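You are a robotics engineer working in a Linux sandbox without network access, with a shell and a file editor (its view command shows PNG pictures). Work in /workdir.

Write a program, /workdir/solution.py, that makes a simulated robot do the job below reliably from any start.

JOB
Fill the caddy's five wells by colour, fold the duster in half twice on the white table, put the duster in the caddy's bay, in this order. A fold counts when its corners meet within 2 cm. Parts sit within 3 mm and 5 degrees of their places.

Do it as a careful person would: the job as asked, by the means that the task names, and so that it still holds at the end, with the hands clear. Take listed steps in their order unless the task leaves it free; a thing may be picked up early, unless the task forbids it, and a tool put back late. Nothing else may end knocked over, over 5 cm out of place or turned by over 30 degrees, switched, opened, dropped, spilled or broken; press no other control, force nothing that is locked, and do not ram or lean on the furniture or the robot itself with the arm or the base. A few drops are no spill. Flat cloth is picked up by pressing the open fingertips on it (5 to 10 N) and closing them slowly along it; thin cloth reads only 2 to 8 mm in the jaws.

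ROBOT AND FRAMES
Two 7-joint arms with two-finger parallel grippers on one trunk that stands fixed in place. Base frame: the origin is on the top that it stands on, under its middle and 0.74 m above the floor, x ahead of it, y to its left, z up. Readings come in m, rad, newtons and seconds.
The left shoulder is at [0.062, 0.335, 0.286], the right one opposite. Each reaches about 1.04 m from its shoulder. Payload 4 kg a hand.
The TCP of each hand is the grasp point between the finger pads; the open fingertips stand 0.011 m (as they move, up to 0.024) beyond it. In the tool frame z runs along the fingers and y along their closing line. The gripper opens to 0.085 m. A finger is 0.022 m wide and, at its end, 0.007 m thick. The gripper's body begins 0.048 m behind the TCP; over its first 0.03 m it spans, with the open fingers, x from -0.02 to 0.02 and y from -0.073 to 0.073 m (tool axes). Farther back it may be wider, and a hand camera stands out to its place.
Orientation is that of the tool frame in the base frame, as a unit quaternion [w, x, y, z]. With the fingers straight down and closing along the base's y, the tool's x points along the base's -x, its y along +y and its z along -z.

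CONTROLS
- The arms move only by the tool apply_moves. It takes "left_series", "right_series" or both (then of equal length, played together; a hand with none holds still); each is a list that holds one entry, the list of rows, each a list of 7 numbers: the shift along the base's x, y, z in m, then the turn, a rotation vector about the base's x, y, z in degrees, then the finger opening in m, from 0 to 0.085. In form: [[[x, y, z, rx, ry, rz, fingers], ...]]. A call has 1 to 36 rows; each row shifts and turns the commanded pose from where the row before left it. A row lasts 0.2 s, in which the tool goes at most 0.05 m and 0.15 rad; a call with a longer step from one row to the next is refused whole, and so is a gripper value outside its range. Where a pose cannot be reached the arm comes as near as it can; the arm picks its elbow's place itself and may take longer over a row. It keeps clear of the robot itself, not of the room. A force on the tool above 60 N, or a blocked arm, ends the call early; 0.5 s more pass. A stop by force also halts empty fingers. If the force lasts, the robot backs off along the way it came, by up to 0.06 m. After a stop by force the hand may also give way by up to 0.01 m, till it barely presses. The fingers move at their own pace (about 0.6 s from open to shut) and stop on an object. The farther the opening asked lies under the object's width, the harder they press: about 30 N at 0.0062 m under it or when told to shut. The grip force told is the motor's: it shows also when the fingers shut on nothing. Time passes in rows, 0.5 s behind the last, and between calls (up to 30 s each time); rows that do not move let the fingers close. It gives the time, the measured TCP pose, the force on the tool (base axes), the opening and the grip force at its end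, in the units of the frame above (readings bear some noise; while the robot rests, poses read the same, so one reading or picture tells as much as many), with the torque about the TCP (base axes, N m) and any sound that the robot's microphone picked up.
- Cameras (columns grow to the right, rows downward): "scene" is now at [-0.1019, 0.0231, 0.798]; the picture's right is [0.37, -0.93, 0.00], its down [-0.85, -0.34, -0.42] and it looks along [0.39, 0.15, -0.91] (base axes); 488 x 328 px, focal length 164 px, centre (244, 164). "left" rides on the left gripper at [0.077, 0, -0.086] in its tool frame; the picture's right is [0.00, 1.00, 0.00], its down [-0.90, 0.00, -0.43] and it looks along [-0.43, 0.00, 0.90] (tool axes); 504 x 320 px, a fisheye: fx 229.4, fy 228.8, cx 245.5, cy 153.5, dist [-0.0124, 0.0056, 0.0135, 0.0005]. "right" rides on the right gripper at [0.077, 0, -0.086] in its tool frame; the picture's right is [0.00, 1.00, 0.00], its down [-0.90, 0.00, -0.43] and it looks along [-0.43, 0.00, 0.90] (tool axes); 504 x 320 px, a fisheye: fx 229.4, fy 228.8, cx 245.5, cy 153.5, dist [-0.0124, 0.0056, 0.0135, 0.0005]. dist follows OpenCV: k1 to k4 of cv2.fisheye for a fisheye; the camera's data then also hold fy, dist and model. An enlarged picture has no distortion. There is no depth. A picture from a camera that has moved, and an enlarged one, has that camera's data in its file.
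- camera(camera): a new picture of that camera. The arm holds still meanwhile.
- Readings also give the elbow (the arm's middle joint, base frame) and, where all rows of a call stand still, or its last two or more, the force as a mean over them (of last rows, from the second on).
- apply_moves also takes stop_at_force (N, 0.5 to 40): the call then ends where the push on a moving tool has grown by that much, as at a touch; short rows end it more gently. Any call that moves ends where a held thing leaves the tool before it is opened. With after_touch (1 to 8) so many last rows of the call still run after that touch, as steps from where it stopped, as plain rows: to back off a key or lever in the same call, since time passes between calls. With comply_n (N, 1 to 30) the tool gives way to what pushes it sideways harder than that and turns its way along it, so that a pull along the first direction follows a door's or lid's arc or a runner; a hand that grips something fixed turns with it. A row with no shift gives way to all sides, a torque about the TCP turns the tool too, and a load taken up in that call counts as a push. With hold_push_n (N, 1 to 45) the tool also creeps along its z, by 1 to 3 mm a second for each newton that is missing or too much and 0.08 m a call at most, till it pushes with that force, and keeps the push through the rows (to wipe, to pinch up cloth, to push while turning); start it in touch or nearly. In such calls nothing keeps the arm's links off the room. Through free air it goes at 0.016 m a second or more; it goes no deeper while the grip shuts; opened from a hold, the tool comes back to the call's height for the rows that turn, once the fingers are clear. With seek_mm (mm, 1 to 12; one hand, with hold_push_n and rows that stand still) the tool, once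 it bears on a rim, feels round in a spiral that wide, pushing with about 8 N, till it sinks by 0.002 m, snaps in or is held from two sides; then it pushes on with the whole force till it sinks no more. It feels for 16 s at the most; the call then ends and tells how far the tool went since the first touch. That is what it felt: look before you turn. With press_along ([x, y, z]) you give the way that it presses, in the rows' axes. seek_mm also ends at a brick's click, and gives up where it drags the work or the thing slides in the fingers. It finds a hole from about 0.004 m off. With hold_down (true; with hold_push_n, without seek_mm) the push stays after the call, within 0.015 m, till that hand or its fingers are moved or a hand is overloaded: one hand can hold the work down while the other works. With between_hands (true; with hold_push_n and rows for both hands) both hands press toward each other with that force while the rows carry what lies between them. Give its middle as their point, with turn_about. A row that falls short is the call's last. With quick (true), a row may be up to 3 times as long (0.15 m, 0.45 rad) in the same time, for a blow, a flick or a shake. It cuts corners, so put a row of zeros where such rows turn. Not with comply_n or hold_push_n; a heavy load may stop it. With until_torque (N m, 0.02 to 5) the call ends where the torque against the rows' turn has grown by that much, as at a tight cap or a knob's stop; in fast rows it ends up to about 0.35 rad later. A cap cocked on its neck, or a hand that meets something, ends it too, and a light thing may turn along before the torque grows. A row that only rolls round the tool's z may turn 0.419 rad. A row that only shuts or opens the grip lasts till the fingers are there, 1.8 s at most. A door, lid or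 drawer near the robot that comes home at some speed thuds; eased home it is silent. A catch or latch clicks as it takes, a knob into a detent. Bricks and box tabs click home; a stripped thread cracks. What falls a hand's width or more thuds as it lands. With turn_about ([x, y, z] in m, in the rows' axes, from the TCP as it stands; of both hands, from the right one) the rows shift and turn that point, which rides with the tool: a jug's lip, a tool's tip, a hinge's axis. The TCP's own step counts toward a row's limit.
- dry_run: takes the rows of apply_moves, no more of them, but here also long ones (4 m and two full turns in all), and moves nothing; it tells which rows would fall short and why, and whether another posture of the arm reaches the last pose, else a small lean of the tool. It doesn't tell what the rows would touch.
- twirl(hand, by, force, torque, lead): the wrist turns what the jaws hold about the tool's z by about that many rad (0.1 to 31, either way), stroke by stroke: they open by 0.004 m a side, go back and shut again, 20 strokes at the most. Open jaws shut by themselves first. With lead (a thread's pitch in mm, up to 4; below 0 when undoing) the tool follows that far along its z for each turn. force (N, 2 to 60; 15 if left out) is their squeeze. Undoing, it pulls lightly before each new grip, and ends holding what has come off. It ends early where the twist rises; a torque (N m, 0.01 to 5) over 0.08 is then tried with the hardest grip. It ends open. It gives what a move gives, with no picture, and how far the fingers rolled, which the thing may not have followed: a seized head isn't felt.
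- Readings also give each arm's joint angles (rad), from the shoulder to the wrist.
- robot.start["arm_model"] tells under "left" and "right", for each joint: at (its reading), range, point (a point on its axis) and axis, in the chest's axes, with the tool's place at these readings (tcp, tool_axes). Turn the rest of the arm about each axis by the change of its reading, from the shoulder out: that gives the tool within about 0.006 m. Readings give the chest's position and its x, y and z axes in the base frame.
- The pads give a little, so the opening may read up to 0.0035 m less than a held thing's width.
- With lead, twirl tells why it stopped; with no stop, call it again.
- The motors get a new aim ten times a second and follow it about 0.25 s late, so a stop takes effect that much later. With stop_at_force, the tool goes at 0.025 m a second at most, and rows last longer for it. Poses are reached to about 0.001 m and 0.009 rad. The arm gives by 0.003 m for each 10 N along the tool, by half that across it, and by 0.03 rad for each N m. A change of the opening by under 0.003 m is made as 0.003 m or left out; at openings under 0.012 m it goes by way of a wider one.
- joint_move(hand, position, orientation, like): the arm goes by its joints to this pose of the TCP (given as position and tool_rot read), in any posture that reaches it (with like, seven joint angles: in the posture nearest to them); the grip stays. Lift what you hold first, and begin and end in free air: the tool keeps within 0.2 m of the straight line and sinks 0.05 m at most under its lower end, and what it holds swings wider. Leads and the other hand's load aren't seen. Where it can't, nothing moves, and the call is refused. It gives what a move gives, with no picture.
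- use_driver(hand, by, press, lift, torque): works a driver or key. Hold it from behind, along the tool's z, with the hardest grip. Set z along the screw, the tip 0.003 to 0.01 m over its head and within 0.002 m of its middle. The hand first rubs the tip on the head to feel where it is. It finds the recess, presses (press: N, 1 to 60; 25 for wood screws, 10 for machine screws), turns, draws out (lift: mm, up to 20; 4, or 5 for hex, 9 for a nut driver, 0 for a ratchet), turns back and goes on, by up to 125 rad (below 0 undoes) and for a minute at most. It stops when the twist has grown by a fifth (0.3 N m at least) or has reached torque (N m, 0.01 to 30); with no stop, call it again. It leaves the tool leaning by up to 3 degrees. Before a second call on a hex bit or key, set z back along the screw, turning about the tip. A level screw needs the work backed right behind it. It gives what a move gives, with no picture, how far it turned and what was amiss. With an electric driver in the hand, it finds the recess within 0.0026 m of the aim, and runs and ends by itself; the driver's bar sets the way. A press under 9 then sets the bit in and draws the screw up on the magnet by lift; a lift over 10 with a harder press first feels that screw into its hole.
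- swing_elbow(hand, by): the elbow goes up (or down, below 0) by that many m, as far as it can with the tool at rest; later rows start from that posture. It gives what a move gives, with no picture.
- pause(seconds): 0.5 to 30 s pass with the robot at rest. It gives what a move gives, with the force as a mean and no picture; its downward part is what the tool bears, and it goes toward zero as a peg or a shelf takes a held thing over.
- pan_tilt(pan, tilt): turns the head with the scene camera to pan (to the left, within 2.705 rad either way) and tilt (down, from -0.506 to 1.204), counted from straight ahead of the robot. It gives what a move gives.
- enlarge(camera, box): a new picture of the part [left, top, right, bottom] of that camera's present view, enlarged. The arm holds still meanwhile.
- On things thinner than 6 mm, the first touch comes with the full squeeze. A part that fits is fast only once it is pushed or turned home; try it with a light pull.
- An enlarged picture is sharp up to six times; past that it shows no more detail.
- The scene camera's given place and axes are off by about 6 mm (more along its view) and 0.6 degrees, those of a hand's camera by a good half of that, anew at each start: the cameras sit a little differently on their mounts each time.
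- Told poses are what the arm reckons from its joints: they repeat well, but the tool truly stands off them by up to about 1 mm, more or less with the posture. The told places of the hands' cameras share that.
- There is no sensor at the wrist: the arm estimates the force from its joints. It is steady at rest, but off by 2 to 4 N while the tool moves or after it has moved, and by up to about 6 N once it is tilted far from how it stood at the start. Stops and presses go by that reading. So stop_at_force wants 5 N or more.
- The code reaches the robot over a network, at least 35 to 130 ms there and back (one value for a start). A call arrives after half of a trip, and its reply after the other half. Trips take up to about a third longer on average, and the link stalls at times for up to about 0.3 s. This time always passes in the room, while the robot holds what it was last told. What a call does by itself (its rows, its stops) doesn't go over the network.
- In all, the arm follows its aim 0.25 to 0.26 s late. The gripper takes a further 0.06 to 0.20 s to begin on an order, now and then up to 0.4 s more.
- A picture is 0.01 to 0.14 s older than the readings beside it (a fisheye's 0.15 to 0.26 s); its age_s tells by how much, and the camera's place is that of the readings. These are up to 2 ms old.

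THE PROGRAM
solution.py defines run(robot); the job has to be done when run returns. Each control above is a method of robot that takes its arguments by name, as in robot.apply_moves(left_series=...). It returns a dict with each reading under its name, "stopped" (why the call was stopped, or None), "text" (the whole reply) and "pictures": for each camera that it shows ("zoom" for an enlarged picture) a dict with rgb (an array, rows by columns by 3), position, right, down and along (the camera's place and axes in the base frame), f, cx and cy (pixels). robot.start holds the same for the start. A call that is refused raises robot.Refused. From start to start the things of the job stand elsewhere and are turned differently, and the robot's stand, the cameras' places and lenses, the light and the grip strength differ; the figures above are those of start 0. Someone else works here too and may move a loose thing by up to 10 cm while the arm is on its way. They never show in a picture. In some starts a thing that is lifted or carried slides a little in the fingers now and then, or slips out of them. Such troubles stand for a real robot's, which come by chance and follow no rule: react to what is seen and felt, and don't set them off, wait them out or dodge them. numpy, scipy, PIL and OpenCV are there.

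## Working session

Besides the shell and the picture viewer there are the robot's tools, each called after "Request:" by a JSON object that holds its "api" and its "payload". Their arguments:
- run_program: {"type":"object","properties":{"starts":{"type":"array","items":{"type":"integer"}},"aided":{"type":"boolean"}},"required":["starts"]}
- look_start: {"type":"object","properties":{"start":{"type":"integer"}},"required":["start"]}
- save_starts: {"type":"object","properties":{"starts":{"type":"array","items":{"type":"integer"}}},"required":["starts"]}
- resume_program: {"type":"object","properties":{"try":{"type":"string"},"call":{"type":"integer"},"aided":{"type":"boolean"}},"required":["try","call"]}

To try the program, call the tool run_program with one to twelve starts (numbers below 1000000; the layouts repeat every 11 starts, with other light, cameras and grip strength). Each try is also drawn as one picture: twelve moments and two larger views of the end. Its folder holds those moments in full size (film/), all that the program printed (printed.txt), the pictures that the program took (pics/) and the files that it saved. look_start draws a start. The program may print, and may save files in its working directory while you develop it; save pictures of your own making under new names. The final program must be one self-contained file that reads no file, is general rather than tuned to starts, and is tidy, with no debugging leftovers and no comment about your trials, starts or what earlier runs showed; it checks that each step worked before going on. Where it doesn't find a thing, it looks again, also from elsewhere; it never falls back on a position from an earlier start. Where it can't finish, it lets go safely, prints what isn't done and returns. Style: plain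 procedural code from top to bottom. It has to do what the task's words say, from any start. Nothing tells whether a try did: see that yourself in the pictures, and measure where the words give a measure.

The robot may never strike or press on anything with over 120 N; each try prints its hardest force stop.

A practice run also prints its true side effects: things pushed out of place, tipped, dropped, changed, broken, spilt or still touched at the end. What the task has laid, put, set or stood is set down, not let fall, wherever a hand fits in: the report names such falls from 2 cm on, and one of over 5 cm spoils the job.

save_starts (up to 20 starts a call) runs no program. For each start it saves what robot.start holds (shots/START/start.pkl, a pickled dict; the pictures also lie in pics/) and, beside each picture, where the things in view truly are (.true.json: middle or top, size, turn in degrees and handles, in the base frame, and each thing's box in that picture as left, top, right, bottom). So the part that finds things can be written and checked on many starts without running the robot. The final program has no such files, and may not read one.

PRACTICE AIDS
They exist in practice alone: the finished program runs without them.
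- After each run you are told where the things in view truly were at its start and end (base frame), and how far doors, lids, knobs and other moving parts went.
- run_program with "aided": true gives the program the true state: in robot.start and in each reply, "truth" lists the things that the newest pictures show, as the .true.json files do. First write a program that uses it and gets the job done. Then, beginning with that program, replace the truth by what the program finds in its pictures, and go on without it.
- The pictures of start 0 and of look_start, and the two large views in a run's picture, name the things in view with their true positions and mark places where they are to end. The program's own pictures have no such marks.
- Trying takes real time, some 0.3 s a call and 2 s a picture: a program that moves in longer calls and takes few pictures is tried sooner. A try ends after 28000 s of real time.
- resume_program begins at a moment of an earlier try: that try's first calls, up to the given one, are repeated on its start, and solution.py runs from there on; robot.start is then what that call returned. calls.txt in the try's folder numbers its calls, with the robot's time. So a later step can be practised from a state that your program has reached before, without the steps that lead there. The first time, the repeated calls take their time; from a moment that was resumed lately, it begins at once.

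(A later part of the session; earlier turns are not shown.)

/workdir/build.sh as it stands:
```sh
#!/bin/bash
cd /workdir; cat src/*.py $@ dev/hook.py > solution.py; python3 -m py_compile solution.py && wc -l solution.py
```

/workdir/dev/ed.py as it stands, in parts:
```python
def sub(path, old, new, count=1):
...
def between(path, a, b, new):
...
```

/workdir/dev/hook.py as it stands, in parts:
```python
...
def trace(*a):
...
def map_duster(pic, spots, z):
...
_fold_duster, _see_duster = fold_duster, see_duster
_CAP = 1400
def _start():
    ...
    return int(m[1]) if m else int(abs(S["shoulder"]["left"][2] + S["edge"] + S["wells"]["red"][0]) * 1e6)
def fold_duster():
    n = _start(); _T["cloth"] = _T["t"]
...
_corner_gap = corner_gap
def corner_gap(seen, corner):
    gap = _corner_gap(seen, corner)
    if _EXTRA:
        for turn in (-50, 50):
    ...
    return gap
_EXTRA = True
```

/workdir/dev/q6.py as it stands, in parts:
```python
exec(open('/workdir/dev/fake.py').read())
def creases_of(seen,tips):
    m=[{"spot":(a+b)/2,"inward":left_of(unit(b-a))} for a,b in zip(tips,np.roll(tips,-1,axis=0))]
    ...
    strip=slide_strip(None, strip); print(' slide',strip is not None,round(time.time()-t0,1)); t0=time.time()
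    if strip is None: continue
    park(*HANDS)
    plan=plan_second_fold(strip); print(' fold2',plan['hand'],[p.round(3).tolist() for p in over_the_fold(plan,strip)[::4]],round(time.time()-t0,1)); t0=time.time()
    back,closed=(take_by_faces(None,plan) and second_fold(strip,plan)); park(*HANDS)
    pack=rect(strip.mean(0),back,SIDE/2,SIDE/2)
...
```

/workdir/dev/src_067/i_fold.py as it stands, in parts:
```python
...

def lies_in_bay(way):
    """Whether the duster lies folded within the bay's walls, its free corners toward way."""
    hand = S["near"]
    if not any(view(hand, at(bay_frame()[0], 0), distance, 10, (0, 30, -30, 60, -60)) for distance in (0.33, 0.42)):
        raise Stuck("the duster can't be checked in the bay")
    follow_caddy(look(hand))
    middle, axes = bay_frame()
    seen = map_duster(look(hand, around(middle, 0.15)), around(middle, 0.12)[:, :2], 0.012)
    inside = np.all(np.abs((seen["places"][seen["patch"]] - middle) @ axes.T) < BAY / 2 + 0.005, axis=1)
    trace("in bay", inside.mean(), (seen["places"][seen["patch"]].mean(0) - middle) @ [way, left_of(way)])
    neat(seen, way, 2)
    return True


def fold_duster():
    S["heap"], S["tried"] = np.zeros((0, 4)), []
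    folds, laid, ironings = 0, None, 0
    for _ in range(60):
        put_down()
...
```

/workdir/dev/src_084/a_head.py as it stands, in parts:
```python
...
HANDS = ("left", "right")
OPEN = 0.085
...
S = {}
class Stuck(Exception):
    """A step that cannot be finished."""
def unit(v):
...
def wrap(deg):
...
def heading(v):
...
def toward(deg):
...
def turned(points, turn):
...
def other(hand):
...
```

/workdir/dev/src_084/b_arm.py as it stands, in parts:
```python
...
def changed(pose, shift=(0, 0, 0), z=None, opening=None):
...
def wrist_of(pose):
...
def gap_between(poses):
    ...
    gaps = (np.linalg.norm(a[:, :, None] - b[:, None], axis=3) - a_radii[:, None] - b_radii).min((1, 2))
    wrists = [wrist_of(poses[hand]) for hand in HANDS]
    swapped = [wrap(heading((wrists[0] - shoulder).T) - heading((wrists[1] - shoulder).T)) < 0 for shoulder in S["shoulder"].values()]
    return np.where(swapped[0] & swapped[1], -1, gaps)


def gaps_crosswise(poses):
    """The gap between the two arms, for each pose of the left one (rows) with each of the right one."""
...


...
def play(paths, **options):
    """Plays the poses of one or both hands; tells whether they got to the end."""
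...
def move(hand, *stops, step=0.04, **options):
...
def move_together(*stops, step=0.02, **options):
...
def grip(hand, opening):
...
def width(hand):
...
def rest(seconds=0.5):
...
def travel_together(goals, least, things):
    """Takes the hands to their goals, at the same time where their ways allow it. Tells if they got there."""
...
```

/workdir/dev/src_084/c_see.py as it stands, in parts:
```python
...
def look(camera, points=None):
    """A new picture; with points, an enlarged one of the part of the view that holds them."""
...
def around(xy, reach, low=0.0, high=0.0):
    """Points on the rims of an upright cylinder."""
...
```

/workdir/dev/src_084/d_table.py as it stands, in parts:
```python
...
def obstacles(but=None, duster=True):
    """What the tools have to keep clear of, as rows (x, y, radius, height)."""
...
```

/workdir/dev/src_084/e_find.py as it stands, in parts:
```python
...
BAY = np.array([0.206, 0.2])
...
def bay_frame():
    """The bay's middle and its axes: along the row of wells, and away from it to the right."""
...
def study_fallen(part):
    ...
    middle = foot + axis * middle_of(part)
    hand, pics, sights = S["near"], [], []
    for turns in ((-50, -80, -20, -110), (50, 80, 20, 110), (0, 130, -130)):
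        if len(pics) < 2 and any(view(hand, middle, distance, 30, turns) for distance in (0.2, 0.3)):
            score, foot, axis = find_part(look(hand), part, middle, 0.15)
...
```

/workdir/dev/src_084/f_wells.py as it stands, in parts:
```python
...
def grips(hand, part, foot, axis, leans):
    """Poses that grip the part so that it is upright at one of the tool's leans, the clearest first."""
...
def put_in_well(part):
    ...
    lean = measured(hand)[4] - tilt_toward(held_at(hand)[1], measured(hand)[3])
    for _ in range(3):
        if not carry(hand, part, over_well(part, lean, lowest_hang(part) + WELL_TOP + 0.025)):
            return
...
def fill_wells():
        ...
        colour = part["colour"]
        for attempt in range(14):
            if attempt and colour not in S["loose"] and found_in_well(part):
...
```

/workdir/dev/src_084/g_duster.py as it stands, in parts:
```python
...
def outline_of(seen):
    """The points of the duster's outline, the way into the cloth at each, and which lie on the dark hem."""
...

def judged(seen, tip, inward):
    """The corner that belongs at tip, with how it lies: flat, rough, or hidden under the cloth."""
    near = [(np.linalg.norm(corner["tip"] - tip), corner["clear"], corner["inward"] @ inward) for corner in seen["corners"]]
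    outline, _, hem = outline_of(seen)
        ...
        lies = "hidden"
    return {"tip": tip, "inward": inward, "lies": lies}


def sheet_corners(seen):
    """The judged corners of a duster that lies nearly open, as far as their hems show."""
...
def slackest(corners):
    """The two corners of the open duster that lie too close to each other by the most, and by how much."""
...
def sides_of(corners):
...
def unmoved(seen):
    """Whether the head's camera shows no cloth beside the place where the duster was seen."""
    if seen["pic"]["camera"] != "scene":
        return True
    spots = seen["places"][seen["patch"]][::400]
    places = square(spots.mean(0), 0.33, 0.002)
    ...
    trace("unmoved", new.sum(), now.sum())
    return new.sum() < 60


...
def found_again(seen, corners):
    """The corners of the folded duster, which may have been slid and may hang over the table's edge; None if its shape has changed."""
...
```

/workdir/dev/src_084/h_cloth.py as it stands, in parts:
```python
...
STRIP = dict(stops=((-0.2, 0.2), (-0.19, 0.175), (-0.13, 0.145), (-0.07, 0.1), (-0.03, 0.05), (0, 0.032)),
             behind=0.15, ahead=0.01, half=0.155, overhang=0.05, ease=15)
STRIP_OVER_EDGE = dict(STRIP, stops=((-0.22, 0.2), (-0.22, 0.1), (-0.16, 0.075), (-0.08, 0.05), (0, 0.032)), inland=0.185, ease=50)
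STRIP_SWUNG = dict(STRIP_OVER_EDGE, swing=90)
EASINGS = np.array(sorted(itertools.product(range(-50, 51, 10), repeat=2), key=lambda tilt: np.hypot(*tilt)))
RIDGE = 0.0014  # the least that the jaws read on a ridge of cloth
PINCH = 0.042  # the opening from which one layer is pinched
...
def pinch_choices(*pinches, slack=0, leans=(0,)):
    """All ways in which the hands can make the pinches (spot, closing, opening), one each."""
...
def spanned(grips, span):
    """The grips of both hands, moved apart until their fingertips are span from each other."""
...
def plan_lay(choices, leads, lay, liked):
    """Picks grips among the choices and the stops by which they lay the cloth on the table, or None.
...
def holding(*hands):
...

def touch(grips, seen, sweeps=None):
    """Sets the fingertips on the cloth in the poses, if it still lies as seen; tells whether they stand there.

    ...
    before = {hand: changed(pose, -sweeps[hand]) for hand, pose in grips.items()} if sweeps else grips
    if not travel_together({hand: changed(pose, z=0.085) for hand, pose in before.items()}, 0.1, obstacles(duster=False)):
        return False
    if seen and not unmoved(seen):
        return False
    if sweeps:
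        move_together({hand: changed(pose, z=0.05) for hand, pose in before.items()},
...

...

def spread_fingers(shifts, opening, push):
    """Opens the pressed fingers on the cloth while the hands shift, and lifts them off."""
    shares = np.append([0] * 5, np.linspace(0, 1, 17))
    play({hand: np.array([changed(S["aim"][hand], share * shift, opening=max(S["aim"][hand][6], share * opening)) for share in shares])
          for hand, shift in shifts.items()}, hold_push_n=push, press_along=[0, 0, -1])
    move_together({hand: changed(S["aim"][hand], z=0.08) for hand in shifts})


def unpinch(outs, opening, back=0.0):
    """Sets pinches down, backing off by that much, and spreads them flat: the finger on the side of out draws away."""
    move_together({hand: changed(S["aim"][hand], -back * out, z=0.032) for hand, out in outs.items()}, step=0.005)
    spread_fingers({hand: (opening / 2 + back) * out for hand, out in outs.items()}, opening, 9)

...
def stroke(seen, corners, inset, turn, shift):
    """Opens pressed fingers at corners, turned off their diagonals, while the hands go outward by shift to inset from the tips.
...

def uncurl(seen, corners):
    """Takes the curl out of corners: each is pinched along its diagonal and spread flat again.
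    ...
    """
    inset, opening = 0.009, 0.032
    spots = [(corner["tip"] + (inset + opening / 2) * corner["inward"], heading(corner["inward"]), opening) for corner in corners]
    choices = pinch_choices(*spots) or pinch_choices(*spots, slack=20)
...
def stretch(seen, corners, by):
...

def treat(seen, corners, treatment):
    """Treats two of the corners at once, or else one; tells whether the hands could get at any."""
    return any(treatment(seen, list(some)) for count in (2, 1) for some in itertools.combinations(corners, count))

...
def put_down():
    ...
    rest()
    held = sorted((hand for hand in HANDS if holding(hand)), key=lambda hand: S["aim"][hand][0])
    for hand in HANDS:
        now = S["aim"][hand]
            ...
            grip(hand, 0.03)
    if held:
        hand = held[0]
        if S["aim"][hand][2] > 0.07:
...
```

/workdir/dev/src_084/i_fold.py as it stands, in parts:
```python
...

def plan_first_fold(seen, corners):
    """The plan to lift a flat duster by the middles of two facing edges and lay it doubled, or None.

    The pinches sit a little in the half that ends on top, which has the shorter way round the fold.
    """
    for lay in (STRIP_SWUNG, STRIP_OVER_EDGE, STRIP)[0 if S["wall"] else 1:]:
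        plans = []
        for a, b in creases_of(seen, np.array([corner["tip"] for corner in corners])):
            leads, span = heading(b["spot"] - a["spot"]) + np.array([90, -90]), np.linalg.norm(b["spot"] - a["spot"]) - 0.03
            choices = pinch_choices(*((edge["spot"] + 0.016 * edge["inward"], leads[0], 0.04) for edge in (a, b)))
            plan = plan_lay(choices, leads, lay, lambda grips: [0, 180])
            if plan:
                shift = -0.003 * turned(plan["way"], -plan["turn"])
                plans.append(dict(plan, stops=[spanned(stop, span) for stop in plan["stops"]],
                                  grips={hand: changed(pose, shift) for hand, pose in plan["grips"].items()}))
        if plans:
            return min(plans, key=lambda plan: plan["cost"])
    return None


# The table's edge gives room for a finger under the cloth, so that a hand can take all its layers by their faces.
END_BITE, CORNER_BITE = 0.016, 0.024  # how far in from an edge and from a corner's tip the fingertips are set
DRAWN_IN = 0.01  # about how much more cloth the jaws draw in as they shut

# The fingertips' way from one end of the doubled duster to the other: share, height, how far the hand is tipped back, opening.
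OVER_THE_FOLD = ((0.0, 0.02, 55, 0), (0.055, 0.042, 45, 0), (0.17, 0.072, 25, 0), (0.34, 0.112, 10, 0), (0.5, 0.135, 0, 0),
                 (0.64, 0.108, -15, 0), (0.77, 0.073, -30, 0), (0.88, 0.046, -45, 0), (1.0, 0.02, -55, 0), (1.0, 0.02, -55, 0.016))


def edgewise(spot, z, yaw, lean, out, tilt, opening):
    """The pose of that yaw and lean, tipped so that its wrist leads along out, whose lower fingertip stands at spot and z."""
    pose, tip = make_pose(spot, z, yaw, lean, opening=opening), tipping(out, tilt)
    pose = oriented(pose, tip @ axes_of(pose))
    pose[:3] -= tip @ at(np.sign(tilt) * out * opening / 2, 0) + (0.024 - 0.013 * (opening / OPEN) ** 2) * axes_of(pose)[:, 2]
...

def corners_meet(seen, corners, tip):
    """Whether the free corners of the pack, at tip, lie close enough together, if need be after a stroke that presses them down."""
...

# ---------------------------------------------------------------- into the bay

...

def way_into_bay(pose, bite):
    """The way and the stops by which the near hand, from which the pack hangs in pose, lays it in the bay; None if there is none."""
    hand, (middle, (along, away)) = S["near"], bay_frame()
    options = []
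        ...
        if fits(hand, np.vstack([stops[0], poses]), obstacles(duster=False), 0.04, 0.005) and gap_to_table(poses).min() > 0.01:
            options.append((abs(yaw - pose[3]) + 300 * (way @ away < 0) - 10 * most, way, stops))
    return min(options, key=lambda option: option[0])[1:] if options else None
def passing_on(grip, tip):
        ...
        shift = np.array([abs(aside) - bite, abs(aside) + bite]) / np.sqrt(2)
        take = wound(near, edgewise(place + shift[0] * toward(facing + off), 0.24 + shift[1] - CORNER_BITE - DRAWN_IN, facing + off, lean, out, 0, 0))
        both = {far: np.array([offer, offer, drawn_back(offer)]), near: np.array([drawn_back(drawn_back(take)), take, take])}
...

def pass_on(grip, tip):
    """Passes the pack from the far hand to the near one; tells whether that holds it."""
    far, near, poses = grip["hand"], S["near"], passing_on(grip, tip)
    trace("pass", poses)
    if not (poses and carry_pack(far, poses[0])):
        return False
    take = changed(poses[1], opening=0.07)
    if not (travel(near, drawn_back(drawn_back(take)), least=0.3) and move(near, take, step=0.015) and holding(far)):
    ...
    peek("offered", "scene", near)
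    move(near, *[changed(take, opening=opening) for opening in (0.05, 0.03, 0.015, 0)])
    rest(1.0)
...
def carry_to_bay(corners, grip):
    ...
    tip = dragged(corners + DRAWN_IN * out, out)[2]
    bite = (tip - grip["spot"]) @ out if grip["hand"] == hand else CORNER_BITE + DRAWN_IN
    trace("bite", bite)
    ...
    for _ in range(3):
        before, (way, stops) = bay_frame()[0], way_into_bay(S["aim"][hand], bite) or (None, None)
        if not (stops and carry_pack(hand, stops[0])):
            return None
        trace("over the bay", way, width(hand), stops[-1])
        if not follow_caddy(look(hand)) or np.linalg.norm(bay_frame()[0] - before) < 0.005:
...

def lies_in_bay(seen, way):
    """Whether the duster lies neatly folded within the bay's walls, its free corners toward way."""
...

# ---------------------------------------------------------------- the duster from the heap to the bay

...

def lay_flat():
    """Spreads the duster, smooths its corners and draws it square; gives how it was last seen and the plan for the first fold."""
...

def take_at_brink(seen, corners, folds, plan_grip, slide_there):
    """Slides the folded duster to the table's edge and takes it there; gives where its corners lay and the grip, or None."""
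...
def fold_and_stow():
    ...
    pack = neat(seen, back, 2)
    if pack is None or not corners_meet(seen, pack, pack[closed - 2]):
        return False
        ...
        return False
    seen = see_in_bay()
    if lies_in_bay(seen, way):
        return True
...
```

```bash
cd /workdir; cp -r src dev/src_085pre; cat > /tmp/p1.py <<'EOF'
exec(open('/workdir/dev/ed.py').read())
# 1 spread_fingers
between(H,'def spread_fingers(','def unpinch(','''def spread_fingers(shifts, opening, push):
    """Opens the pressed fingers on the cloth while the hands shift, and lifts them off."""
    starts, shares = dict(S["aim"]), np.append([0] * 5, np.linspace(0, 1, 17))
    for _ in range(3):
        play({hand: np.array([changed(starts[hand], share * shift, S["aim"][hand][2], max(starts[hand][6], share * opening)) for share in shares])
              for hand, shift in shifts.items()}, hold_push_n=push, press_along=[0, 0, -1])
        if not S["now"]["stopped"] or any(width(hand) > starts[hand][6] + 0.015 for hand in shifts):
            break
    move_together({hand: changed(S["aim"][hand], z=0.08) for hand in shifts})


''')
# 3
sub(H,'RIDGE = 0.0014','RIDGE = 0.0016')
# 4
between(H,'''    rest()
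    held = sorted(''','''    if held:
''','''    busy = [hand for hand in HANDS if S["aim"][hand][6] == 0 or S["aim"][hand][2] < 0.07]
    if busy:
        rest()
    held = sorted((hand for hand in busy if holding(hand)), key=lambda hand: S["aim"][hand][0])
    for hand in busy:
        if hand not in held[:1] and S["aim"][hand][2] < 0.35:
            let_go(hand)
        elif hand not in held[:1]:
            grip(hand, 0.03)
''')
# 5
sub(G,'''    """Whether the head's camera shows no cloth beside the place where the duster was seen."""
    if seen["pic"]["camera"] != "scene":
        return True
''','''    """Whether the head's camera shows no cloth beside the place where the duster was seen. A second alarm in a row is ignored."""
    if S.pop("alarm", False) or seen["pic"]["camera"] != "scene":
        return True
''')
sub(G,'''    return new.sum() < 60
''','''    S["alarm"] = new.sum() >= 60
    return not S["alarm"]
''')
# 6
between(B,'''    wrists = [wrist_of(poses[hand]) for hand in HANDS]
''','def gaps_crosswise','''    for left, right in ([wrist_of(poses[hand]) for hand in HANDS], [poses[hand][..., :3] for hand in HANDS]):
        order = [heading((left - shoulder).T) - heading((right - shoulder).T) for shoulder in S["shoulder"].values()]
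        gaps = np.minimum(gaps, 0.4 * np.radians(np.maximum(*order)))
    return gaps


''')
# 8
sub(I,'0.24 + shift[1] - CORNER_BITE - DRAWN_IN, facing','0.228 + shift[1] - CORNER_BITE - DRAWN_IN, facing')
sub(I,'take = changed(poses[1], opening=0.07)','take = changed(poses[1], opening=OPEN)')
sub(I,'for opening in (0.05, 0.03, 0.015, 0)])','for opening in (0.065, 0.045, 0.03, 0.015, 0)])')
# 9
sub('e_find.py','''    hand, pics, sights = S["near"], [], []
    for turns in ((-50, -80, -20, -110), (50, 80, 20, 110), (0, 130, -130)):
''','''    pics, sights = [], []
    for hand, turns in itertools.product((S["near"], other(S["near"])), ((-50, -80, -20, -110), (50, 80, 20, 110), (0, 130, -130))):
''')
sub(F,'for attempt in range(14):','for attempt in range(24):')
# 10
between(I,'def plan_first_fold(','# The table\'s edge gives room','''def plan_first_fold(seen, corners):
    """The plan to lift a flat duster by the middles of two facing edges and lay it doubled, or None."""
    for lay in (STRIP_SWUNG, STRIP_OVER_EDGE, STRIP)[0 if S["wall"] else 1:]:
        plans = []
        for a, b in creases_of(seen, np.array([corner["tip"] for corner in corners])):
            leads, span = heading(b["spot"] - a["spot"]) + np.array([90, -90]), np.linalg.norm(b["spot"] - a["spot"]) - 0.03
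            choices = pinch_choices(*((edge["spot"] + 0.016 * edge["inward"], leads[0], 0.034) for edge in (a, b)))
            plan = plan_lay(choices, leads, lay, lambda grips: [0, 180])
            if plan:
                plans.append(dict(plan, stops=[spanned(stop, span) for stop in plan["stops"]]))
        if plans:
            return min(plans, key=lambda plan: plan["cost"])
    return None


def curled(seen, corners, grips):
    """The corners whose tips stand up, going by how they shift between the head's view and the view of the hands over the grips."""
    if not hover(grips):
        return []
    rest()
    pics, high = {hand: look(hand) for hand in grips}, []
    for corner in corners:
        pic = pics[min(grips, key=lambda hand: np.linalg.norm(grips[hand][:2] - corner["tip"]))]
        close = map_duster(pic, around(corner["tip"] + 0.03 * corner["inward"], 0.03)[:, :2], seen["level"])
        sights = [tip_shown(shown, corner) for shown in (seen, close)]
        if all(sights):
            shift, slant = np.subtract(*sights)
            trace("curl", corner["tip"], shift @ slant / (shift @ slant * 0 + slant @ slant), np.round(sights, 4).tolist())
            high += [dict(corner, tip=corner["meet"])] * int(shift @ slant / (slant @ slant) > 0.0095)
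    return high


''')
sub(H,'''def touch(grips, seen, sweeps=None):''','''def hover(grips):
    return travel_together({hand: changed(pose, z=0.085) for hand, pose in grips.items()}, 0.085, obstacles(duster=False))


def touch(grips, seen, sweeps=None):''')
sub(H,'''    if not travel_together({hand: changed(pose, z=0.085) for hand, pose in before.items()}, 0.1, obstacles(duster=False)):
        return False
    if seen and not unmoved(seen):
        return False
''','''    if not hover(before) or seen and not unmoved(seen):
        return False
''')
sub(H,'''def hover(grips):
    return travel_together({hand: changed(pose, z=0.085) for hand, pose in grips.items()}, 0.085, obstacles(duster=False))
''','''def hover(grips):
    """Brings the hands over the poses; tells whether they got there."""
    goals = {hand: changed(pose, z=0.085) for hand, pose in grips.items()}
    return travel_together({hand: goal for hand, goal in goals.items() if np.abs(goal - S["aim"][hand]).max() > 0.001}, 0.1, obstacles(duster=False))
''')
sub(H,'''def uncurl(seen, corners):''','''def uncurl(seen, corners, opening=0.032):''')
sub(H,'''    inset, opening = 0.009, 0.032
''','''    inset = 0.27 * opening
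''')
sub(H,'''def treat(seen, corners, treatment):''','''def treat(seen, corners, treatment, *how):''')
sub(H,'treatment(seen, list(some))','treatment(seen, list(some), *how)')
sub(G,'''def judged(seen, tip, inward):
    """The corner that belongs at tip, with how it lies: flat, rough, or hidden under the cloth."""
''','''def judged(seen, meet, inward):
    """The corner that belongs where two hems would meet, with how it lies: flat, rough, or hidden under the cloth."""
    tip = meet
''')
sub(G,'return {"tip": tip, "inward": inward, "lies": lies}','return {"tip": tip, "meet": meet, "inward": inward, "lies": lies}')
sub(G,'''def creases_of(''','''def tip_shown(seen, corner):
    """Where a corner's tip shows, counted from where its hems would meet, and how far that shifts as it rises; None if they don't show."""
    eye, ways = seen["pic"]["pose"][0], np.array([turned(corner["inward"], turn) for turn in (45, -45)])
    slant = (corner["meet"] - eye[:2]) / eye[2]
    outline = (outline_of(seen)[0] - corner["meet"]) @ ways.T if seen["patch"].any() else np.zeros((0, 2))
    hems = [outline[(np.abs(outline[:, k]) < 0.015) & (np.abs(outline[:, 1 - k] - 0.055) < 0.02), k] for k in (0, 1)]
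    if min(len(hem) for hem in hems) < 10:
        return None
    close = (outline[np.linalg.norm(outline, axis=1) < 0.05] - [np.median(hem) for hem in hems]) @ ways
    return close[np.argsort(close @ (0.6 * unit(slant) - corner["inward"]))[-3:]].mean(0), slant


def creases_of(''')
# 2
between(I,'def lay_flat(','def take_at_brink','''def touch_up(seen, corners, done):
    """Draws the open duster square or smooths its corners, where that is needed and hasn't been done in vain; tells whether it did."""
    rough, (pair, lack) = [corner for corner in corners if corner["lies"] == "rough"], slackest(corners)
    trace("lack", lack, sides_of(np.array([corner["tip"] for corner in corners])))
    again = done["stretch"] and all(near_any(corner, done["stretch"][-1]) for corner in pair)
    if lack > 0.015 and len(done["stretch"]) < 2 or lack > (0.013 if again else 0.008) and not rough and len(done["stretch"]) < 6:
        done["stretch"].append([corner["tip"] for corner in pair])
        return stretch(seen, pair, lack + 0.003)
    done["smooth"] += [rough] if rough else []
    return 0 < len(rough) and len(done["smooth"]) <= 3 and treat(seen, rough, uncurl if len(done["smooth"]) == 3 else iron)


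def lay_flat():
    """Spreads the duster until it lies square with flat corners; gives how it was last seen and the plan for the first fold."""
    done = collections.defaultdict(list)
    while True:
        seen = next_look(0)
        corners, plan = sheet_corners(seen), None
        if len(corners) == 4 and all(corner["lies"] != "hidden" for corner in corners):
            if touch_up(seen, corners, done):
                continue
            if all(corner["lies"] == "flat" for corner in corners) and slackest(corners)[1] <= 0.013:
                plan = plan_first_fold(seen, corners)
        if plan:
            done["uncurl"].append(curled(seen, corners, plan["grips"]))
            if len(done["uncurl"]) > 3 or not treat(seen, done["uncurl"][-1], uncurl, (0.024, 0.032)[len(done["uncurl"]) % 2]):
                return seen, plan
        else:
            spread(seen)
            done.clear()


''')
# 7, 11
between(I,'def corners_meet(','# ---------------------------------------------------------------- into the bay','''def corner_of(corners, k):
    return {"tip": corners[k], "inward": unit(unit(corners[k - 1] - corners[k]) + unit(corners[(k + 1) % 4] - corners[k]))}


def press_down(corner):
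    """Strokes the free corners of the pack flat; tells whether a hand could get at them."""
    return any(stroke(None, [corner], inset, 0, 0.036) for inset in (0.034, 0.04, 0.046, 0.054))


def corners_meet(seen, corner):
    """Whether the free corners of the pack on the table lie close enough together, if need be after a stroke."""
    gap = corner_gap(seen, corner)
    if gap > 0.016 and press_down(corner):
        gap = corner_gap(seen, corner)
    return gap < 0.02


''')
sub(G,'''def corner_gap(seen, corner):
    """The gap between the layers' tips as a hand's camera sees it aslant from outside, so that standing up counts too."""
''','''def corner_gap(seen, corner):
    """The gap between the layers' tips as a hand's camera sees it aslant from outside, so that standing up counts too."""
''')
between(I,'def lies_in_bay(','# ---------------------------------------------------------------- the duster from the heap','''def lies_in_bay(way):
    """Whether the duster lies neatly folded within the bay's walls, its free corners together toward way, if need be after a stroke."""
    for stroked in (False, True):
        seen = see_in_bay()
        (middle, axes), corners = bay_frame(), neat(seen, way, 2) if seen["patch"].any() else None
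        inside = np.all(np.abs((seen["places"][seen["patch"]] - middle) @ axes.T) < BAY / 2 + 0.005, axis=1)
        trace("in bay", inside.mean(), (seen["places"][seen["patch"]].mean(0) - middle) @ axes.T)
        if corners is None or inside.mean() < 0.98:
            break
        corner = corner_of(corners, np.argmax(corners @ way))
        if corner_gap(seen, corner) < 0.018:
            return True
        if stroked or not press_down(corner):
            break
    return False


''')
sub(I,'''    if strip is None:
        return False

    taken''','''    if strip is None or not all(corner_gap(seen, corner_of(strip, k)) < 0.021 + 9 * S["variant"] for k in (2, 3)):
        return False

    seen = next_look(1)
    strip = found_again(seen, strip)
    if strip is None:
        return False
    taken''')
sub(I,'not corners_meet(seen, pack, pack[closed - 2])','not corners_meet(seen, corner_of(pack, closed + 2))')
between(I,'''    seen = see_in_bay()
    if lies_in_bay(seen, way):''','def fold_duster','''    if lies_in_bay(way):
        return True
    if S["looks"] > MOST_LOOKS - 12:
        raise Stuck("it lies there, but not neatly")
    seen = see_in_bay()
    if seen["patch"].any():
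        spread(seen)
    return False


''')
# flip
sub(I,'''def way_into_bay(pose, bite):
    """The way and the stops by which the near hand, from which the pack hangs in pose, lays it in the bay; None if there is none."""
''','''def way_into_bay(pose, bite, under=0):
    """The way and the stops by which the near hand, from which the pack hangs in pose, lays it in the bay; None if there is none.

    under tells on which side of the jaws the pack's underside hangs. That is laid on top, so that it gets seen too.
    """
''')
sub(I,'options.append((abs(yaw - pose[3]) + 300 * (way @ away < 0) - 10 * most, way, stops))','options.append((abs(yaw - pose[3]) + 300 * (way @ away < 0) - 10 * most - 3 * turn * under, way, stops))')
sub(I,'''def pass_on(grip, tip):
    """Passes the pack from the far hand to the near one; tells whether that holds it."""
    far, near, poses = grip["hand"], S["near"], passing_on(grip, tip)
''','''def pass_on(far, poses):
    """Passes the pack from the far hand to the near one in the two poses; tells whether that holds it."""
    near = S["near"]
''')
sub(I,'''    if not (poses and carry_pack(far, poses[0])):''','''    if not carry_pack(far, poses[0]):''')
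between(I,'''    bite = (tip - grip["spot"]) @ out if grip["hand"] == hand''','''    for _ in range(3):
        before''','''    bite, under = (tip - grip["spot"]) @ out, np.sign(out @ toward(grip["yaw"] + 90))
    trace("bite", bite)
    if not move(grip["hand"], *grip["lift"], step=0.015):
        return None
    if grip["hand"] != hand:
        poses = passing_on(grip, tip)
        if not (poses and pass_on(grip["hand"], poses)):
            return None
        bite, under = CORNER_BITE + DRAWN_IN, under * np.sign(toward(poses[0][3]) @ toward(poses[1][3]))
''')
sub(I,'way_into_bay(S["aim"][hand], bite) or','way_into_bay(S["aim"][hand], bite, under) or')
sub(I,'trace("over the bay", way, width(hand), stops[-1])','trace("over the bay", way, width(hand), stops[-1], "flip", under * np.sign(wrap(stops[0][3] - heading(way))))')
EOF
python3 /tmp/p1.py && sed -i 's/^_EXTRA = True/_EXTRA = False/; s/^_CAP = 1400/_CAP = 1700/' dev/hook.py && ./build.sh && sed -i 's/corners_meet({.level.:0.005},pack,pack\[closed-2\])/corners_meet({"level":0.005},corner_of(pack,closed+2))/; s/corners_meet({.level.:0.012},c,c\[np.argmax(c@w)\])/corners_meet({"level":0.012},corner_of(c,np.argmax(c@w)))/' dev/q6.py && (python3 dev/q6.py 083_start44 083_start45 > /tmp/a.txt 2>&1 & python3 dev/q6.py 083_start52 083_start41 083_start46 > /tmp/b.txt 2>&1; wait); cut -c1-220 /tmp/a.txt /tmp/b.txt | grep -v "^{"
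```

```text
3012 solution.py
083_start44 0.4400000000000003 False [0.272 0.524]
    iron [array([0.105, 0.155])] 0.03
    iron [array([0.105, 0.155])] 0.036
 iron [0.105 0.155] True
    iron [array([ 0.105, -0.154])] 0.03
    iron [array([ 0.105, -0.154])] 0.036
 iron [ 0.105 -0.154] True
    iron [array([ 0.414, -0.154])] 0.03
    iron [array([ 0.414, -0.154])] 0.036
 iron [ 0.414 -0.154] True
    iron [array([0.414, 0.154])] 0.03
    iron [array([0.414, 0.154])] 0.036
 iron [0.414 0.154] True
    plan 0.07173922560931023 0.0 [-1. -0.] [ 0.255 -0.   ] {'right': array([90., 10.,  0.]), 'left': array([-90.,  10.,   0.])}
    plan 0.11190481434092776 -90.0 [-1. -0.] [ 0.255 -0.   ] {'left': array([0., 0., 0.]), 'right': array([-0.,  0.,  0.])}
 fold1 6 0.3
    slide right [ 0.322 -0.   ] [ 0.368 -0.367] 0.0
 slide True 0.4
 fold2 right [[0.38, -0.526, 0.035, 0.0, 0.0, 55.0, 0.0], [0.38, -0.367, 0.165, 0.0, 0.0, 0.0, 0.0], [0.38, -0.209, 0.035, 0.0, 0.0, -55.0, 0.0]] 0.1
    taken 0.0035
    fold 2
    second right [ 0.38  -0.506] [ 0. -1.] 55 0 55
closed 0 [ 0.445 -0.213]
    gap 0.02 right 180 [ 0.445 -0.213] [-0.707 -0.707]
    iron [array([ 0.445, -0.213])] 0.034
    gap 0.02 right 180 [ 0.445 -0.213] [-0.707 -0.707]
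    slide right [ 0.368 -0.29 ] [ 0.373 -0.231] -20.0
 slide True 0.5
[  0.435  -0.199   0.043 -52.62   -8.537 -55.928   0.085] [  0.348  -0.236   0.238 -65.    -15.      0.      0.   ]
    taken 0.0035
    fold 3 55 -15
    bite 0.03399999999995189
    over the bay [ 0.717 -0.697] 0.0035 [  0.329   0.46    0.043  35.059 -10.545  45.993   0.   ] flip 1.0
[ 0.717 -0.697] 0.5
    slide right [ 0.368 -0.29 ] [ 0.373 -0.231] -110.0
 slide True 1.0
[  0.435  -0.199   0.043 -52.62   -8.537 -55.928   0.085] [  0.348  -0.236   0.238 -65.    -15.      0.      0.   ]
    taken 0.0035
    fold 3 55 -15
    bite 0.033999999999951944
    over the bay [ 0.717 -0.697] 0.0035 [  0.329   0.46    0.043  35.059 -10.545  45.993   0.   ] flip 1.0
[ 0.717 -0.697] 0.5
    gap 0.02 left 180 [0.351 0.447] [-0.717  0.697]
    iron [array([0.351, 0.447])] 0.046
    gap 0.02 left 180 [0.351 0.447] [-0.717  0.697]
083_start45 0.4850000000000003 False [0.321 0.533]
    iron [array([0.15 , 0.155])] 0.03
    iron [array([0.15 , 0.155])] 0.036
 iron [0.15  0.155] True
    iron [array([ 0.15 , -0.154])] 0.03
    iron [array([ 0.15 , -0.154])] 0.036
 iron [ 0.15  -0.154] True
    iron [array([ 0.459, -0.154])] 0.03
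    iron [array([ 0.459, -0.154])] 0.036
 iron [ 0.459 -0.154] True
    iron [array([0.459, 0.154])] 0.03
    iron [array([0.459, 0.154])] 0.036
 iron [0.459 0.154] True
    plan 0.07038616979211283 0.0 [-1. -0.] [ 0.3 -0. ] {'right': array([90.,  0.,  0.]), 'left': array([-90.,   0.,   0.])}
    plan 0.11043847043286234 -90.0 [-1. -0.] [ 0.3 -0. ] {'left': array([-0.,  0.,  0.]), 'right': array([-0.,  0.,  0.])}
 fold1 6 0.3
    slide right [ 0.367 -0.   ] [ 0.363 -0.267] 0.0
 slide True 0.1
 fold2 right [[0.375, -0.426, 0.035, 0.0, -0.0, 55.0, 0.0], [0.375, -0.267, 0.165, 0.0, 0.0, 0.0, 0.0], [0.375, -0.109, 0.035, 0.0, 0.0, -55.0, 0.0]] 0.1
    taken 0.0035
    fold 2
    second right [ 0.375 -0.406] [ 0. -1.] 55 0 55
closed 0 [ 0.44  -0.113]
    gap 0.02 right 180 [ 0.44  -0.113] [-0.707 -0.707]
    iron [array([ 0.44 , -0.113])] 0.034
    gap 0.02 right 180 [ 0.44  -0.113] [-0.707 -0.707]
    slide right [ 0.363 -0.19 ] [ 0.418 -0.191] -20.0
 slide True 1.0
[  0.474  -0.162   0.04  -54.271 -10.545 -45.993   0.085] [  0.393  -0.196   0.238 -65.    -15.      0.      0.   ]
    taken 0.0035
    fold 3 45 -15
    bite 0.03399999999995188
    over the bay [ 0.71  -0.704] 0.0035 [  0.377   0.47    0.043  34.488 -10.545  45.993   0.   ] flip 1.0
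[ 0.71  -0.704] 0.5
    slide right [ 0.363 -0.19 ] [ 0.418 -0.191] -110.0
 slide True 1.4
[  0.474  -0.162   0.04  -54.271 -10.545 -45.993   0.085] [  0.393  -0.196   0.238 -65.    -15.      0.      0.   ]
    taken 0.0035
    fold 3 45 -15
    bite 0.03399999999995188
    over the bay [ 0.71  -0.704] 0.0035 [  0.377   0.47    0.043  34.488 -10.545  45.993   0.   ] flip 1.0
[ 0.71  -0.704] 0.5
    gap 0.02 left 180 [0.399 0.456] [-0.71   0.704]
    iron [array([0.399, 0.456])] 0.046
    gap 0.02 left 180 [0.399 0.456] [-0.71   0.704]
083_start52 0.6075000000000004 True [ 0.078 -0.573]
    iron [array([0.233, 0.115])] 0.03
    iron [array([0.233, 0.115])] 0.036
 iron [0.233 0.115] True
    iron [array([0.542, 0.115])] 0.03
    iron [array([0.542, 0.115])] 0.036
 iron [0.542 0.115] True
    iron [array([0.542, 0.424])] 0.03
    iron [array([0.542, 0.424])] 0.036
 iron [0.542 0.424] True
    iron [array([0.233, 0.424])] 0.03
    iron [array([0.233, 0.424])] 0.036
 iron [0.233 0.424] True
    no plan 4 48
    no plan 0 0
    no plan 4 48
    no plan 0 0
    plan 0.017320712065630503 0.0 [-1. -0.] [ 0.332 -0.   ] {'right': array([90.,  0.,  0.]), 'left': array([90.,  0.,  0.])}
    no plan 0 0
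 fold1 7 1.8
    slide left [0.399 0.   ] [0.395 0.317] 0.0
 slide True 0.1
 fold2 left [[0.408, 0.476, 0.035, -0.0, 0.0, -55.0, 0.0], [0.408, 0.317, 0.165, -0.0, 0.0, 0.0, 0.0], [0.408, 0.159, 0.035, -0.0, 0.0, 55.0, 0.0]] 0.1
    taken 0.0035
    fold 2
    second left [0.408 0.456] [0. 1.] 55 0 55
closed 1 [0.472 0.163]
    gap 0.02 left 180 [0.472 0.163] [-0.707  0.707]
    iron [array([0.472, 0.163])] 0.034
    gap 0.02 left 180 [0.472 0.163] [-0.707  0.707]
    slide left [0.395 0.24 ] [0.393 0.395] -90.0
 slide True 0.1
[  0.368   0.441   0.043  -0.      0.    -55.      0.085] [ 0.368  0.346  0.239 -0.     0.     0.     0.   ]
    taken 0.0035
    fold 3 55 0
    bite 0.025999999999663428
    pass (array([ 0.33 ,  0.017,  0.257, 90.   , 45.   ,  0.   ,  0.   ]), array([  0.33 ,  -0.025,   0.272, -90.   ,  15.   ,   0.   ,   0.   ]))
    passed 0.0035
    over the bay [ 0.705 -0.709] 0.0035 [   0.133   -0.638    0.043 -145.907   10.545  -45.993    0.   ] flip 1.0
[ 0.705 -0.709] 1.5
    slide left [0.395 0.24 ] [0.392 0.395] 90.0
 slide True 1.6
[  0.418   0.441   0.043   0.      0.    -55.      0.085] [0.418 0.346 0.239 0.    0.    0.    0.   ]
    taken 0.0035
    fold 3 55 0
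    bite 0.025999999999663428
    pass (array([  0.33 ,   0.017,   0.257, -90.   , -45.   ,  -0.   ,   0.   ]), array([  0.33 ,  -0.025,   0.272, -90.   ,  15.   ,   0.   ,   0.   ]))
    passed 0.0035
    over the bay [-0.709 -0.705] 0.0035 [  0.023  -0.637   0.043 -34.45   10.545  45.993   0.   ] flip 1.0
[-0.709 -0.705] 1.5
    gap 0.02 right 180 [ 0.001 -0.65 ] [0.709 0.705]
    iron [array([ 0.001, -0.65 ])] 0.046
    gap 0.02 right 180 [ 0.001 -0.65 ] [0.709 0.705]
083_start41 0.6000000000000004 True [ 0.077 -0.582]
    iron [array([0.226, 0.115])] 0.03
    iron [array([0.226, 0.115])] 0.036
 iron [0.226 0.115] True
    iron [array([0.535, 0.115])] 0.03
    iron [array([0.535, 0.115])] 0.036
 iron [0.535 0.115] True
    iron [array([0.535, 0.424])] 0.03
    iron [array([0.535, 0.424])] 0.036
 iron [0.535 0.424] True
    iron [array([0.226, 0.424])] 0.03
    iron [array([0.226, 0.424])] 0.036
 iron [0.226 0.424] True
    no plan 4 48
    no plan 0 0
    no plan 4 48
    no plan 0 0
    plan 0.03726363699887401 0.0 [-1. -0.] [ 0.308 -0.   ] {'right': array([90.,  0.,  0.]), 'left': array([90.,  0.,  0.])}
    no plan 0 0
 fold1 7 1.8
    slide left [0.375 0.   ] [0.378 0.317] -2.842170943040401e-14
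 slide True 0.1
 fold2 left [[0.39, 0.476, 0.035, -0.0, 0.0, -55.0, 0.0], [0.39, 0.317, 0.165, -0.0, 0.0, 0.0, 0.0], [0.39, 0.159, 0.035, -0.0, 0.0, 55.0, 0.0]] 0.1
    taken 0.0035
    fold 2
    second left [0.39  0.456] [0. 1.] 55 0 55
closed 1 [0.455 0.163]
    gap 0.02 left 180 [0.455 0.163] [-0.707  0.707]
    iron [array([0.455, 0.163])] 0.034
    gap 0.02 left 180 [0.455 0.163] [-0.707  0.707]
    slide left [0.378 0.24 ] [0.375 0.395] -89.99999999999997
 slide True 0.1
[  0.35    0.441   0.043  -0.      0.    -55.      0.085] [ 0.35   0.346  0.239 -0.     0.     0.     0.   ]
    taken 0.0035
    fold 3 55 0
    bite 0.025999999999663372
    pass (array([ 0.33 ,  0.017,  0.257, 90.   , 45.   ,  0.   ,  0.   ]), array([  0.33 ,  -0.025,   0.272, -90.   ,  15.   ,   0.   ,   0.   ]))
    passed 0.0035
    over the bay [ 0.716 -0.698] 0.0035 [   0.133   -0.646    0.043 -145.031   10.545  -45.993    0.   ] flip 1.0
[ 0.716 -0.698] 1.6
    slide left [0.378 0.24 ] [0.375 0.395] 90.0
 slide True 1.7
[  0.4     0.441   0.043  -0.      0.    -55.      0.085] [ 0.4    0.346  0.239 -0.     0.     0.     0.   ]
    taken 0.0035
    fold 3 55 0
    bite 0.025999999999663466
    pass (array([  0.33 ,   0.017,   0.257, -90.   , -45.   ,   0.   ,   0.   ]), array([  0.33 ,  -0.025,   0.272, -90.   ,  15.   ,   0.   ,   0.   ]))
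    passed 0.0035
    over the bay [-0.698 -0.716] 0.0035 [  0.022  -0.647   0.043 -33.574  10.545  45.993   0.   ] flip 1.0
[-0.698 -0.716] 1.5
    gap 0.02 right 180 [ 0.001 -0.66 ] [0.698 0.716]
    iron [array([ 0.001, -0.66 ])] 0.046
    gap 0.02 right 180 [ 0.001 -0.66 ] [0.698 0.716]
083_start46 0.6000000000000004 True [ 0.076 -0.579]
    iron [array([0.226, 0.115])] 0.03
    iron [array([0.226, 0.115])] 0.036
 iron [0.226 0.115] True
    iron [array([0.535, 0.115])] 0.03
    iron [array([0.535, 0.115])] 0.036
 iron [0.535 0.115] True
    iron [array([0.535, 0.424])] 0.03
    iron [array([0.535, 0.424])] 0.036
 iron [0.535 0.424] True
    iron [array([0.226, 0.424])] 0.03
    iron [array([0.226, 0.424])] 0.036
 iron [0.226 0.424] True
    no plan 4 48
    no plan 0 0
    no plan 4 48
    no plan 0 0
    plan 0.12232777180670501 0.0 [-1. -0.] [0.272 0.09 ] {'right': array([90.,  0.,  0.]), 'left': array([90.,  0.,  0.])}
    no plan 0 0
 fold1 7 1.8
    slide right [0.339 0.088] [0.338 0.317] 0.0
 slide True 0.1
 fold2 left [[0.35, 0.476, 0.035, 0.0, 0.0, -55.0, 0.0], [0.35, 0.317, 0.165, 0.0, 0.0, 0.0, 0.0], [0.35, 0.162, 0.038, 0.0, -0.0, 45.0, 0.0]] 0.3
    taken 0.0035
    fold 2
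    second left [0.35  0.456] [-0.  1.] 55 0 45
closed 1 [0.415 0.163]
    gap 0.02 left 180 [0.415 0.163] [-0.707  0.707]
    iron [array([0.415, 0.163])] 0.034
    gap 0.02 left 180 [0.415 0.163] [-0.707  0.707]
    slide left [0.338 0.24 ] [0.415 0.395] -90.0
 slide True 0.9
[  0.39    0.441   0.043   0.      0.    -55.      0.085] [0.39  0.346 0.239 0.    0.    0.    0.   ]
    taken 0.0035
    fold 3 55 0
    bite 0.025999999999663428
    pass (array([ 0.33 ,  0.017,  0.257, 90.   , 45.   ,  0.   ,  0.   ]), array([  0.33 ,  -0.025,   0.272, -90.   ,  15.   ,   0.   ,   0.   ]))
    passed 0.0035
    over the bay [ 0.704 -0.71 ] 0.0035 [   0.131   -0.643    0.043 -145.951   10.545  -45.993    0.   ] flip 1.0
[ 0.704 -0.71 ] 1.5
    slide left [0.338 0.24 ] [0.415 0.395] 90.0
 slide True 2.3
[  0.44    0.441   0.043  -0.     -0.    -55.      0.085] [ 0.44   0.346  0.239 -0.     0.     0.     0.   ]
    taken 0.0035
    fold 3 55 0
    bite 0.025999999999663428
    pass (array([  0.33 ,   0.017,   0.257, -90.   , -45.   ,   0.   ,   0.   ]), array([  0.33 ,  -0.025,   0.272, -90.   ,  15.   ,   0.   ,   0.   ]))
    passed 0.0035
    over the bay [-0.71  -0.704] 0.0035 [  0.021  -0.642   0.043 -34.494  10.545  45.993   0.   ] flip 1.0
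[-0.71  -0.704] 1.3
    gap 0.02 right 180 [-0.001 -0.656] [0.71  0.704]
    iron [array([-0.001, -0.656])] 0.046
    gap 0.02 right 180 [-0.001 -0.656] [0.71  0.704]
```

```bash
cd /workdir; cat dev/tv.py | head -20; mv src src_new; cp -r dev/src_085pre src; ./build.sh; python3 dev/q6.py 083_start52 2>&1 | cut -c1-200 | sed -n 14,32p; rm -r src; mv src_new src; ./build.sh; grep -h "plan\|fold 1" runs/084_start63/log.txt | grep -B4 "fold 1" | cut -c1-200
```

```text
exec(open('/workdir/dev/lib.py').read())
S["edge"]=0.6; S["wall"]=True
def draw(seen,t,cs,label,size=380):
    p=seen['pic']; mid=seen['places'][seen['patch']].mean(0)
    places=square(mid,0.22,0.44/size)
    im=np.dstack([from_above(p,p['balanced'][...,k],places,0.002) for k in range(3)]); im=(np.clip(im,0,1)*255).astype(np.uint8).copy()
    px=lambda q: tuple(int(round(v)) for v in ((np.asarray(q)[:2]-places[0,0])/(0.44/size))[::-1])
    for k,q in enumerate(t.get('own_corners',[])): cv2.circle(im,px(q),6,(0,140,0),1); cv2.putText(im,str(k),(px(q)[0]+6,px(q)[1]+12),0,0.4,(0,120,0),1)
    for c in cs or []:
        cv2.line(im,px(c['tip']),px(c['tip']+c['inward']*c['depth']),(0,0,255),1); cv2.putText(im,'%d'%(c['clear']*100),px(c['tip']-0.012*c['inward']),0,0.4,(0,0,255),1)
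    cv2.putText(im,label,(3,14),0,0.45,(0,0,0),1)
    return im
if __name__=='__main__':
    ims=[]; d=sys.argv[2]
    for k in range(int(sys.argv[3]),int(sys.argv[4])+1):
        p,t=loadpk('/workdir/runs/%s/s%02d.pk'%(d,k))
        spots=MAP[duster_patch(p,MAP,0.002)]
        if len(spots)<50: continue
        seen=map_duster(p,spots,0.002); cs=[c for c in find_corners(seen) if c['clear']>0.6]
        ims.append(draw(seen,t,cs,'%d %.2f'%(k,t.get('lies_open',0))))
2938 solution.py
    plan 0.5690058464734096 -90.0 [ 0. -1.] [0.358 0.265] {'right': array([90.,  0.,  0.]), 'left': array([90.,  0.,  0.])}
    no plan 0 0
 fold1 12 0.4
{'l': [388, 409, 200, 90, 0, 0], 'r': [388, 130, 200, 90, 0, 0]}
{'l': [497, 485, 200, 0, 0, 0], 'r': [221, 474, 200, 0, 10, 30]}
{'l': [497, 485, 100, 0, 0, 0], 'r': [221, 474, 100, 0, 10, 30]}
{'l': [497, 425, 75, 0, 0, 0], 'r': [222, 417, 75, 0, 10, 20]}
{'l': [497, 345, 50, 0, 0, 0], 'r': [222, 341, 50, 0, 10, 10]}
{'l': [497, 265, 32, 0, 0, 0], 'r': [222, 265, 32, 0, 10, 0]}
{'l': [497, 265, 32, 15, 0, 0], 'r': [228, 193, 32, 15, 0, 0]}
{'l': [497, 265, 32, 30, 0, 0], 'r': [255, 125, 32, 30, 0, 0]}
{'l': [497, 265, 32, 45, 0, 0], 'r': [300, 67, 32, 45, 0, 0]}
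{'l': [497, 265, 32, 60, 0, 0], 'r': [358, 23, 32, 60, 0, 0]}
{'l': [497, 265, 32, 75, 0, 0], 'r': [425, -5, 32, 75, 0, 0]}
{'l': [498, 264, 32, 90, 0, 0], 'r': [498, -14, 32, 90, 0, 0]}
    slide left [0.43  0.125] [0.43  0.317] 0.0
 slide True 0.1
 fold2 left [[0.417, 0.476, 0.035, -0.0, 0.0, -55.0, 0.0], [0.417, 0.317, 0.165, -0.0, 0.0, 0.0, 0.0], [0.417, 0.159, 0.035, -0.0, 0.0, 55.0, 0.0]] 0.1
    taken 0.0035
3012 solution.py
[555 956s] no plan 16 96
[555 956s] plan 0.2871 2.1427 [ 0. -1.] [0.3875 0.156 ] {'left': array([43.1756,  0.    ,  0.    ]), 'right': array([133.1756,   0.    ,   0.    ])}
[659 1154s] plan 0.5707 -88.1828 [ 0. -1.] [0.3575 0.268 ] {'right': array([88.1828,  0.    ,  0.    ]), 'left': array([88.1828,  0.    ,  0.    ])}
[659 1154s] no plan 0 0
[659 1154s] fold 1
```

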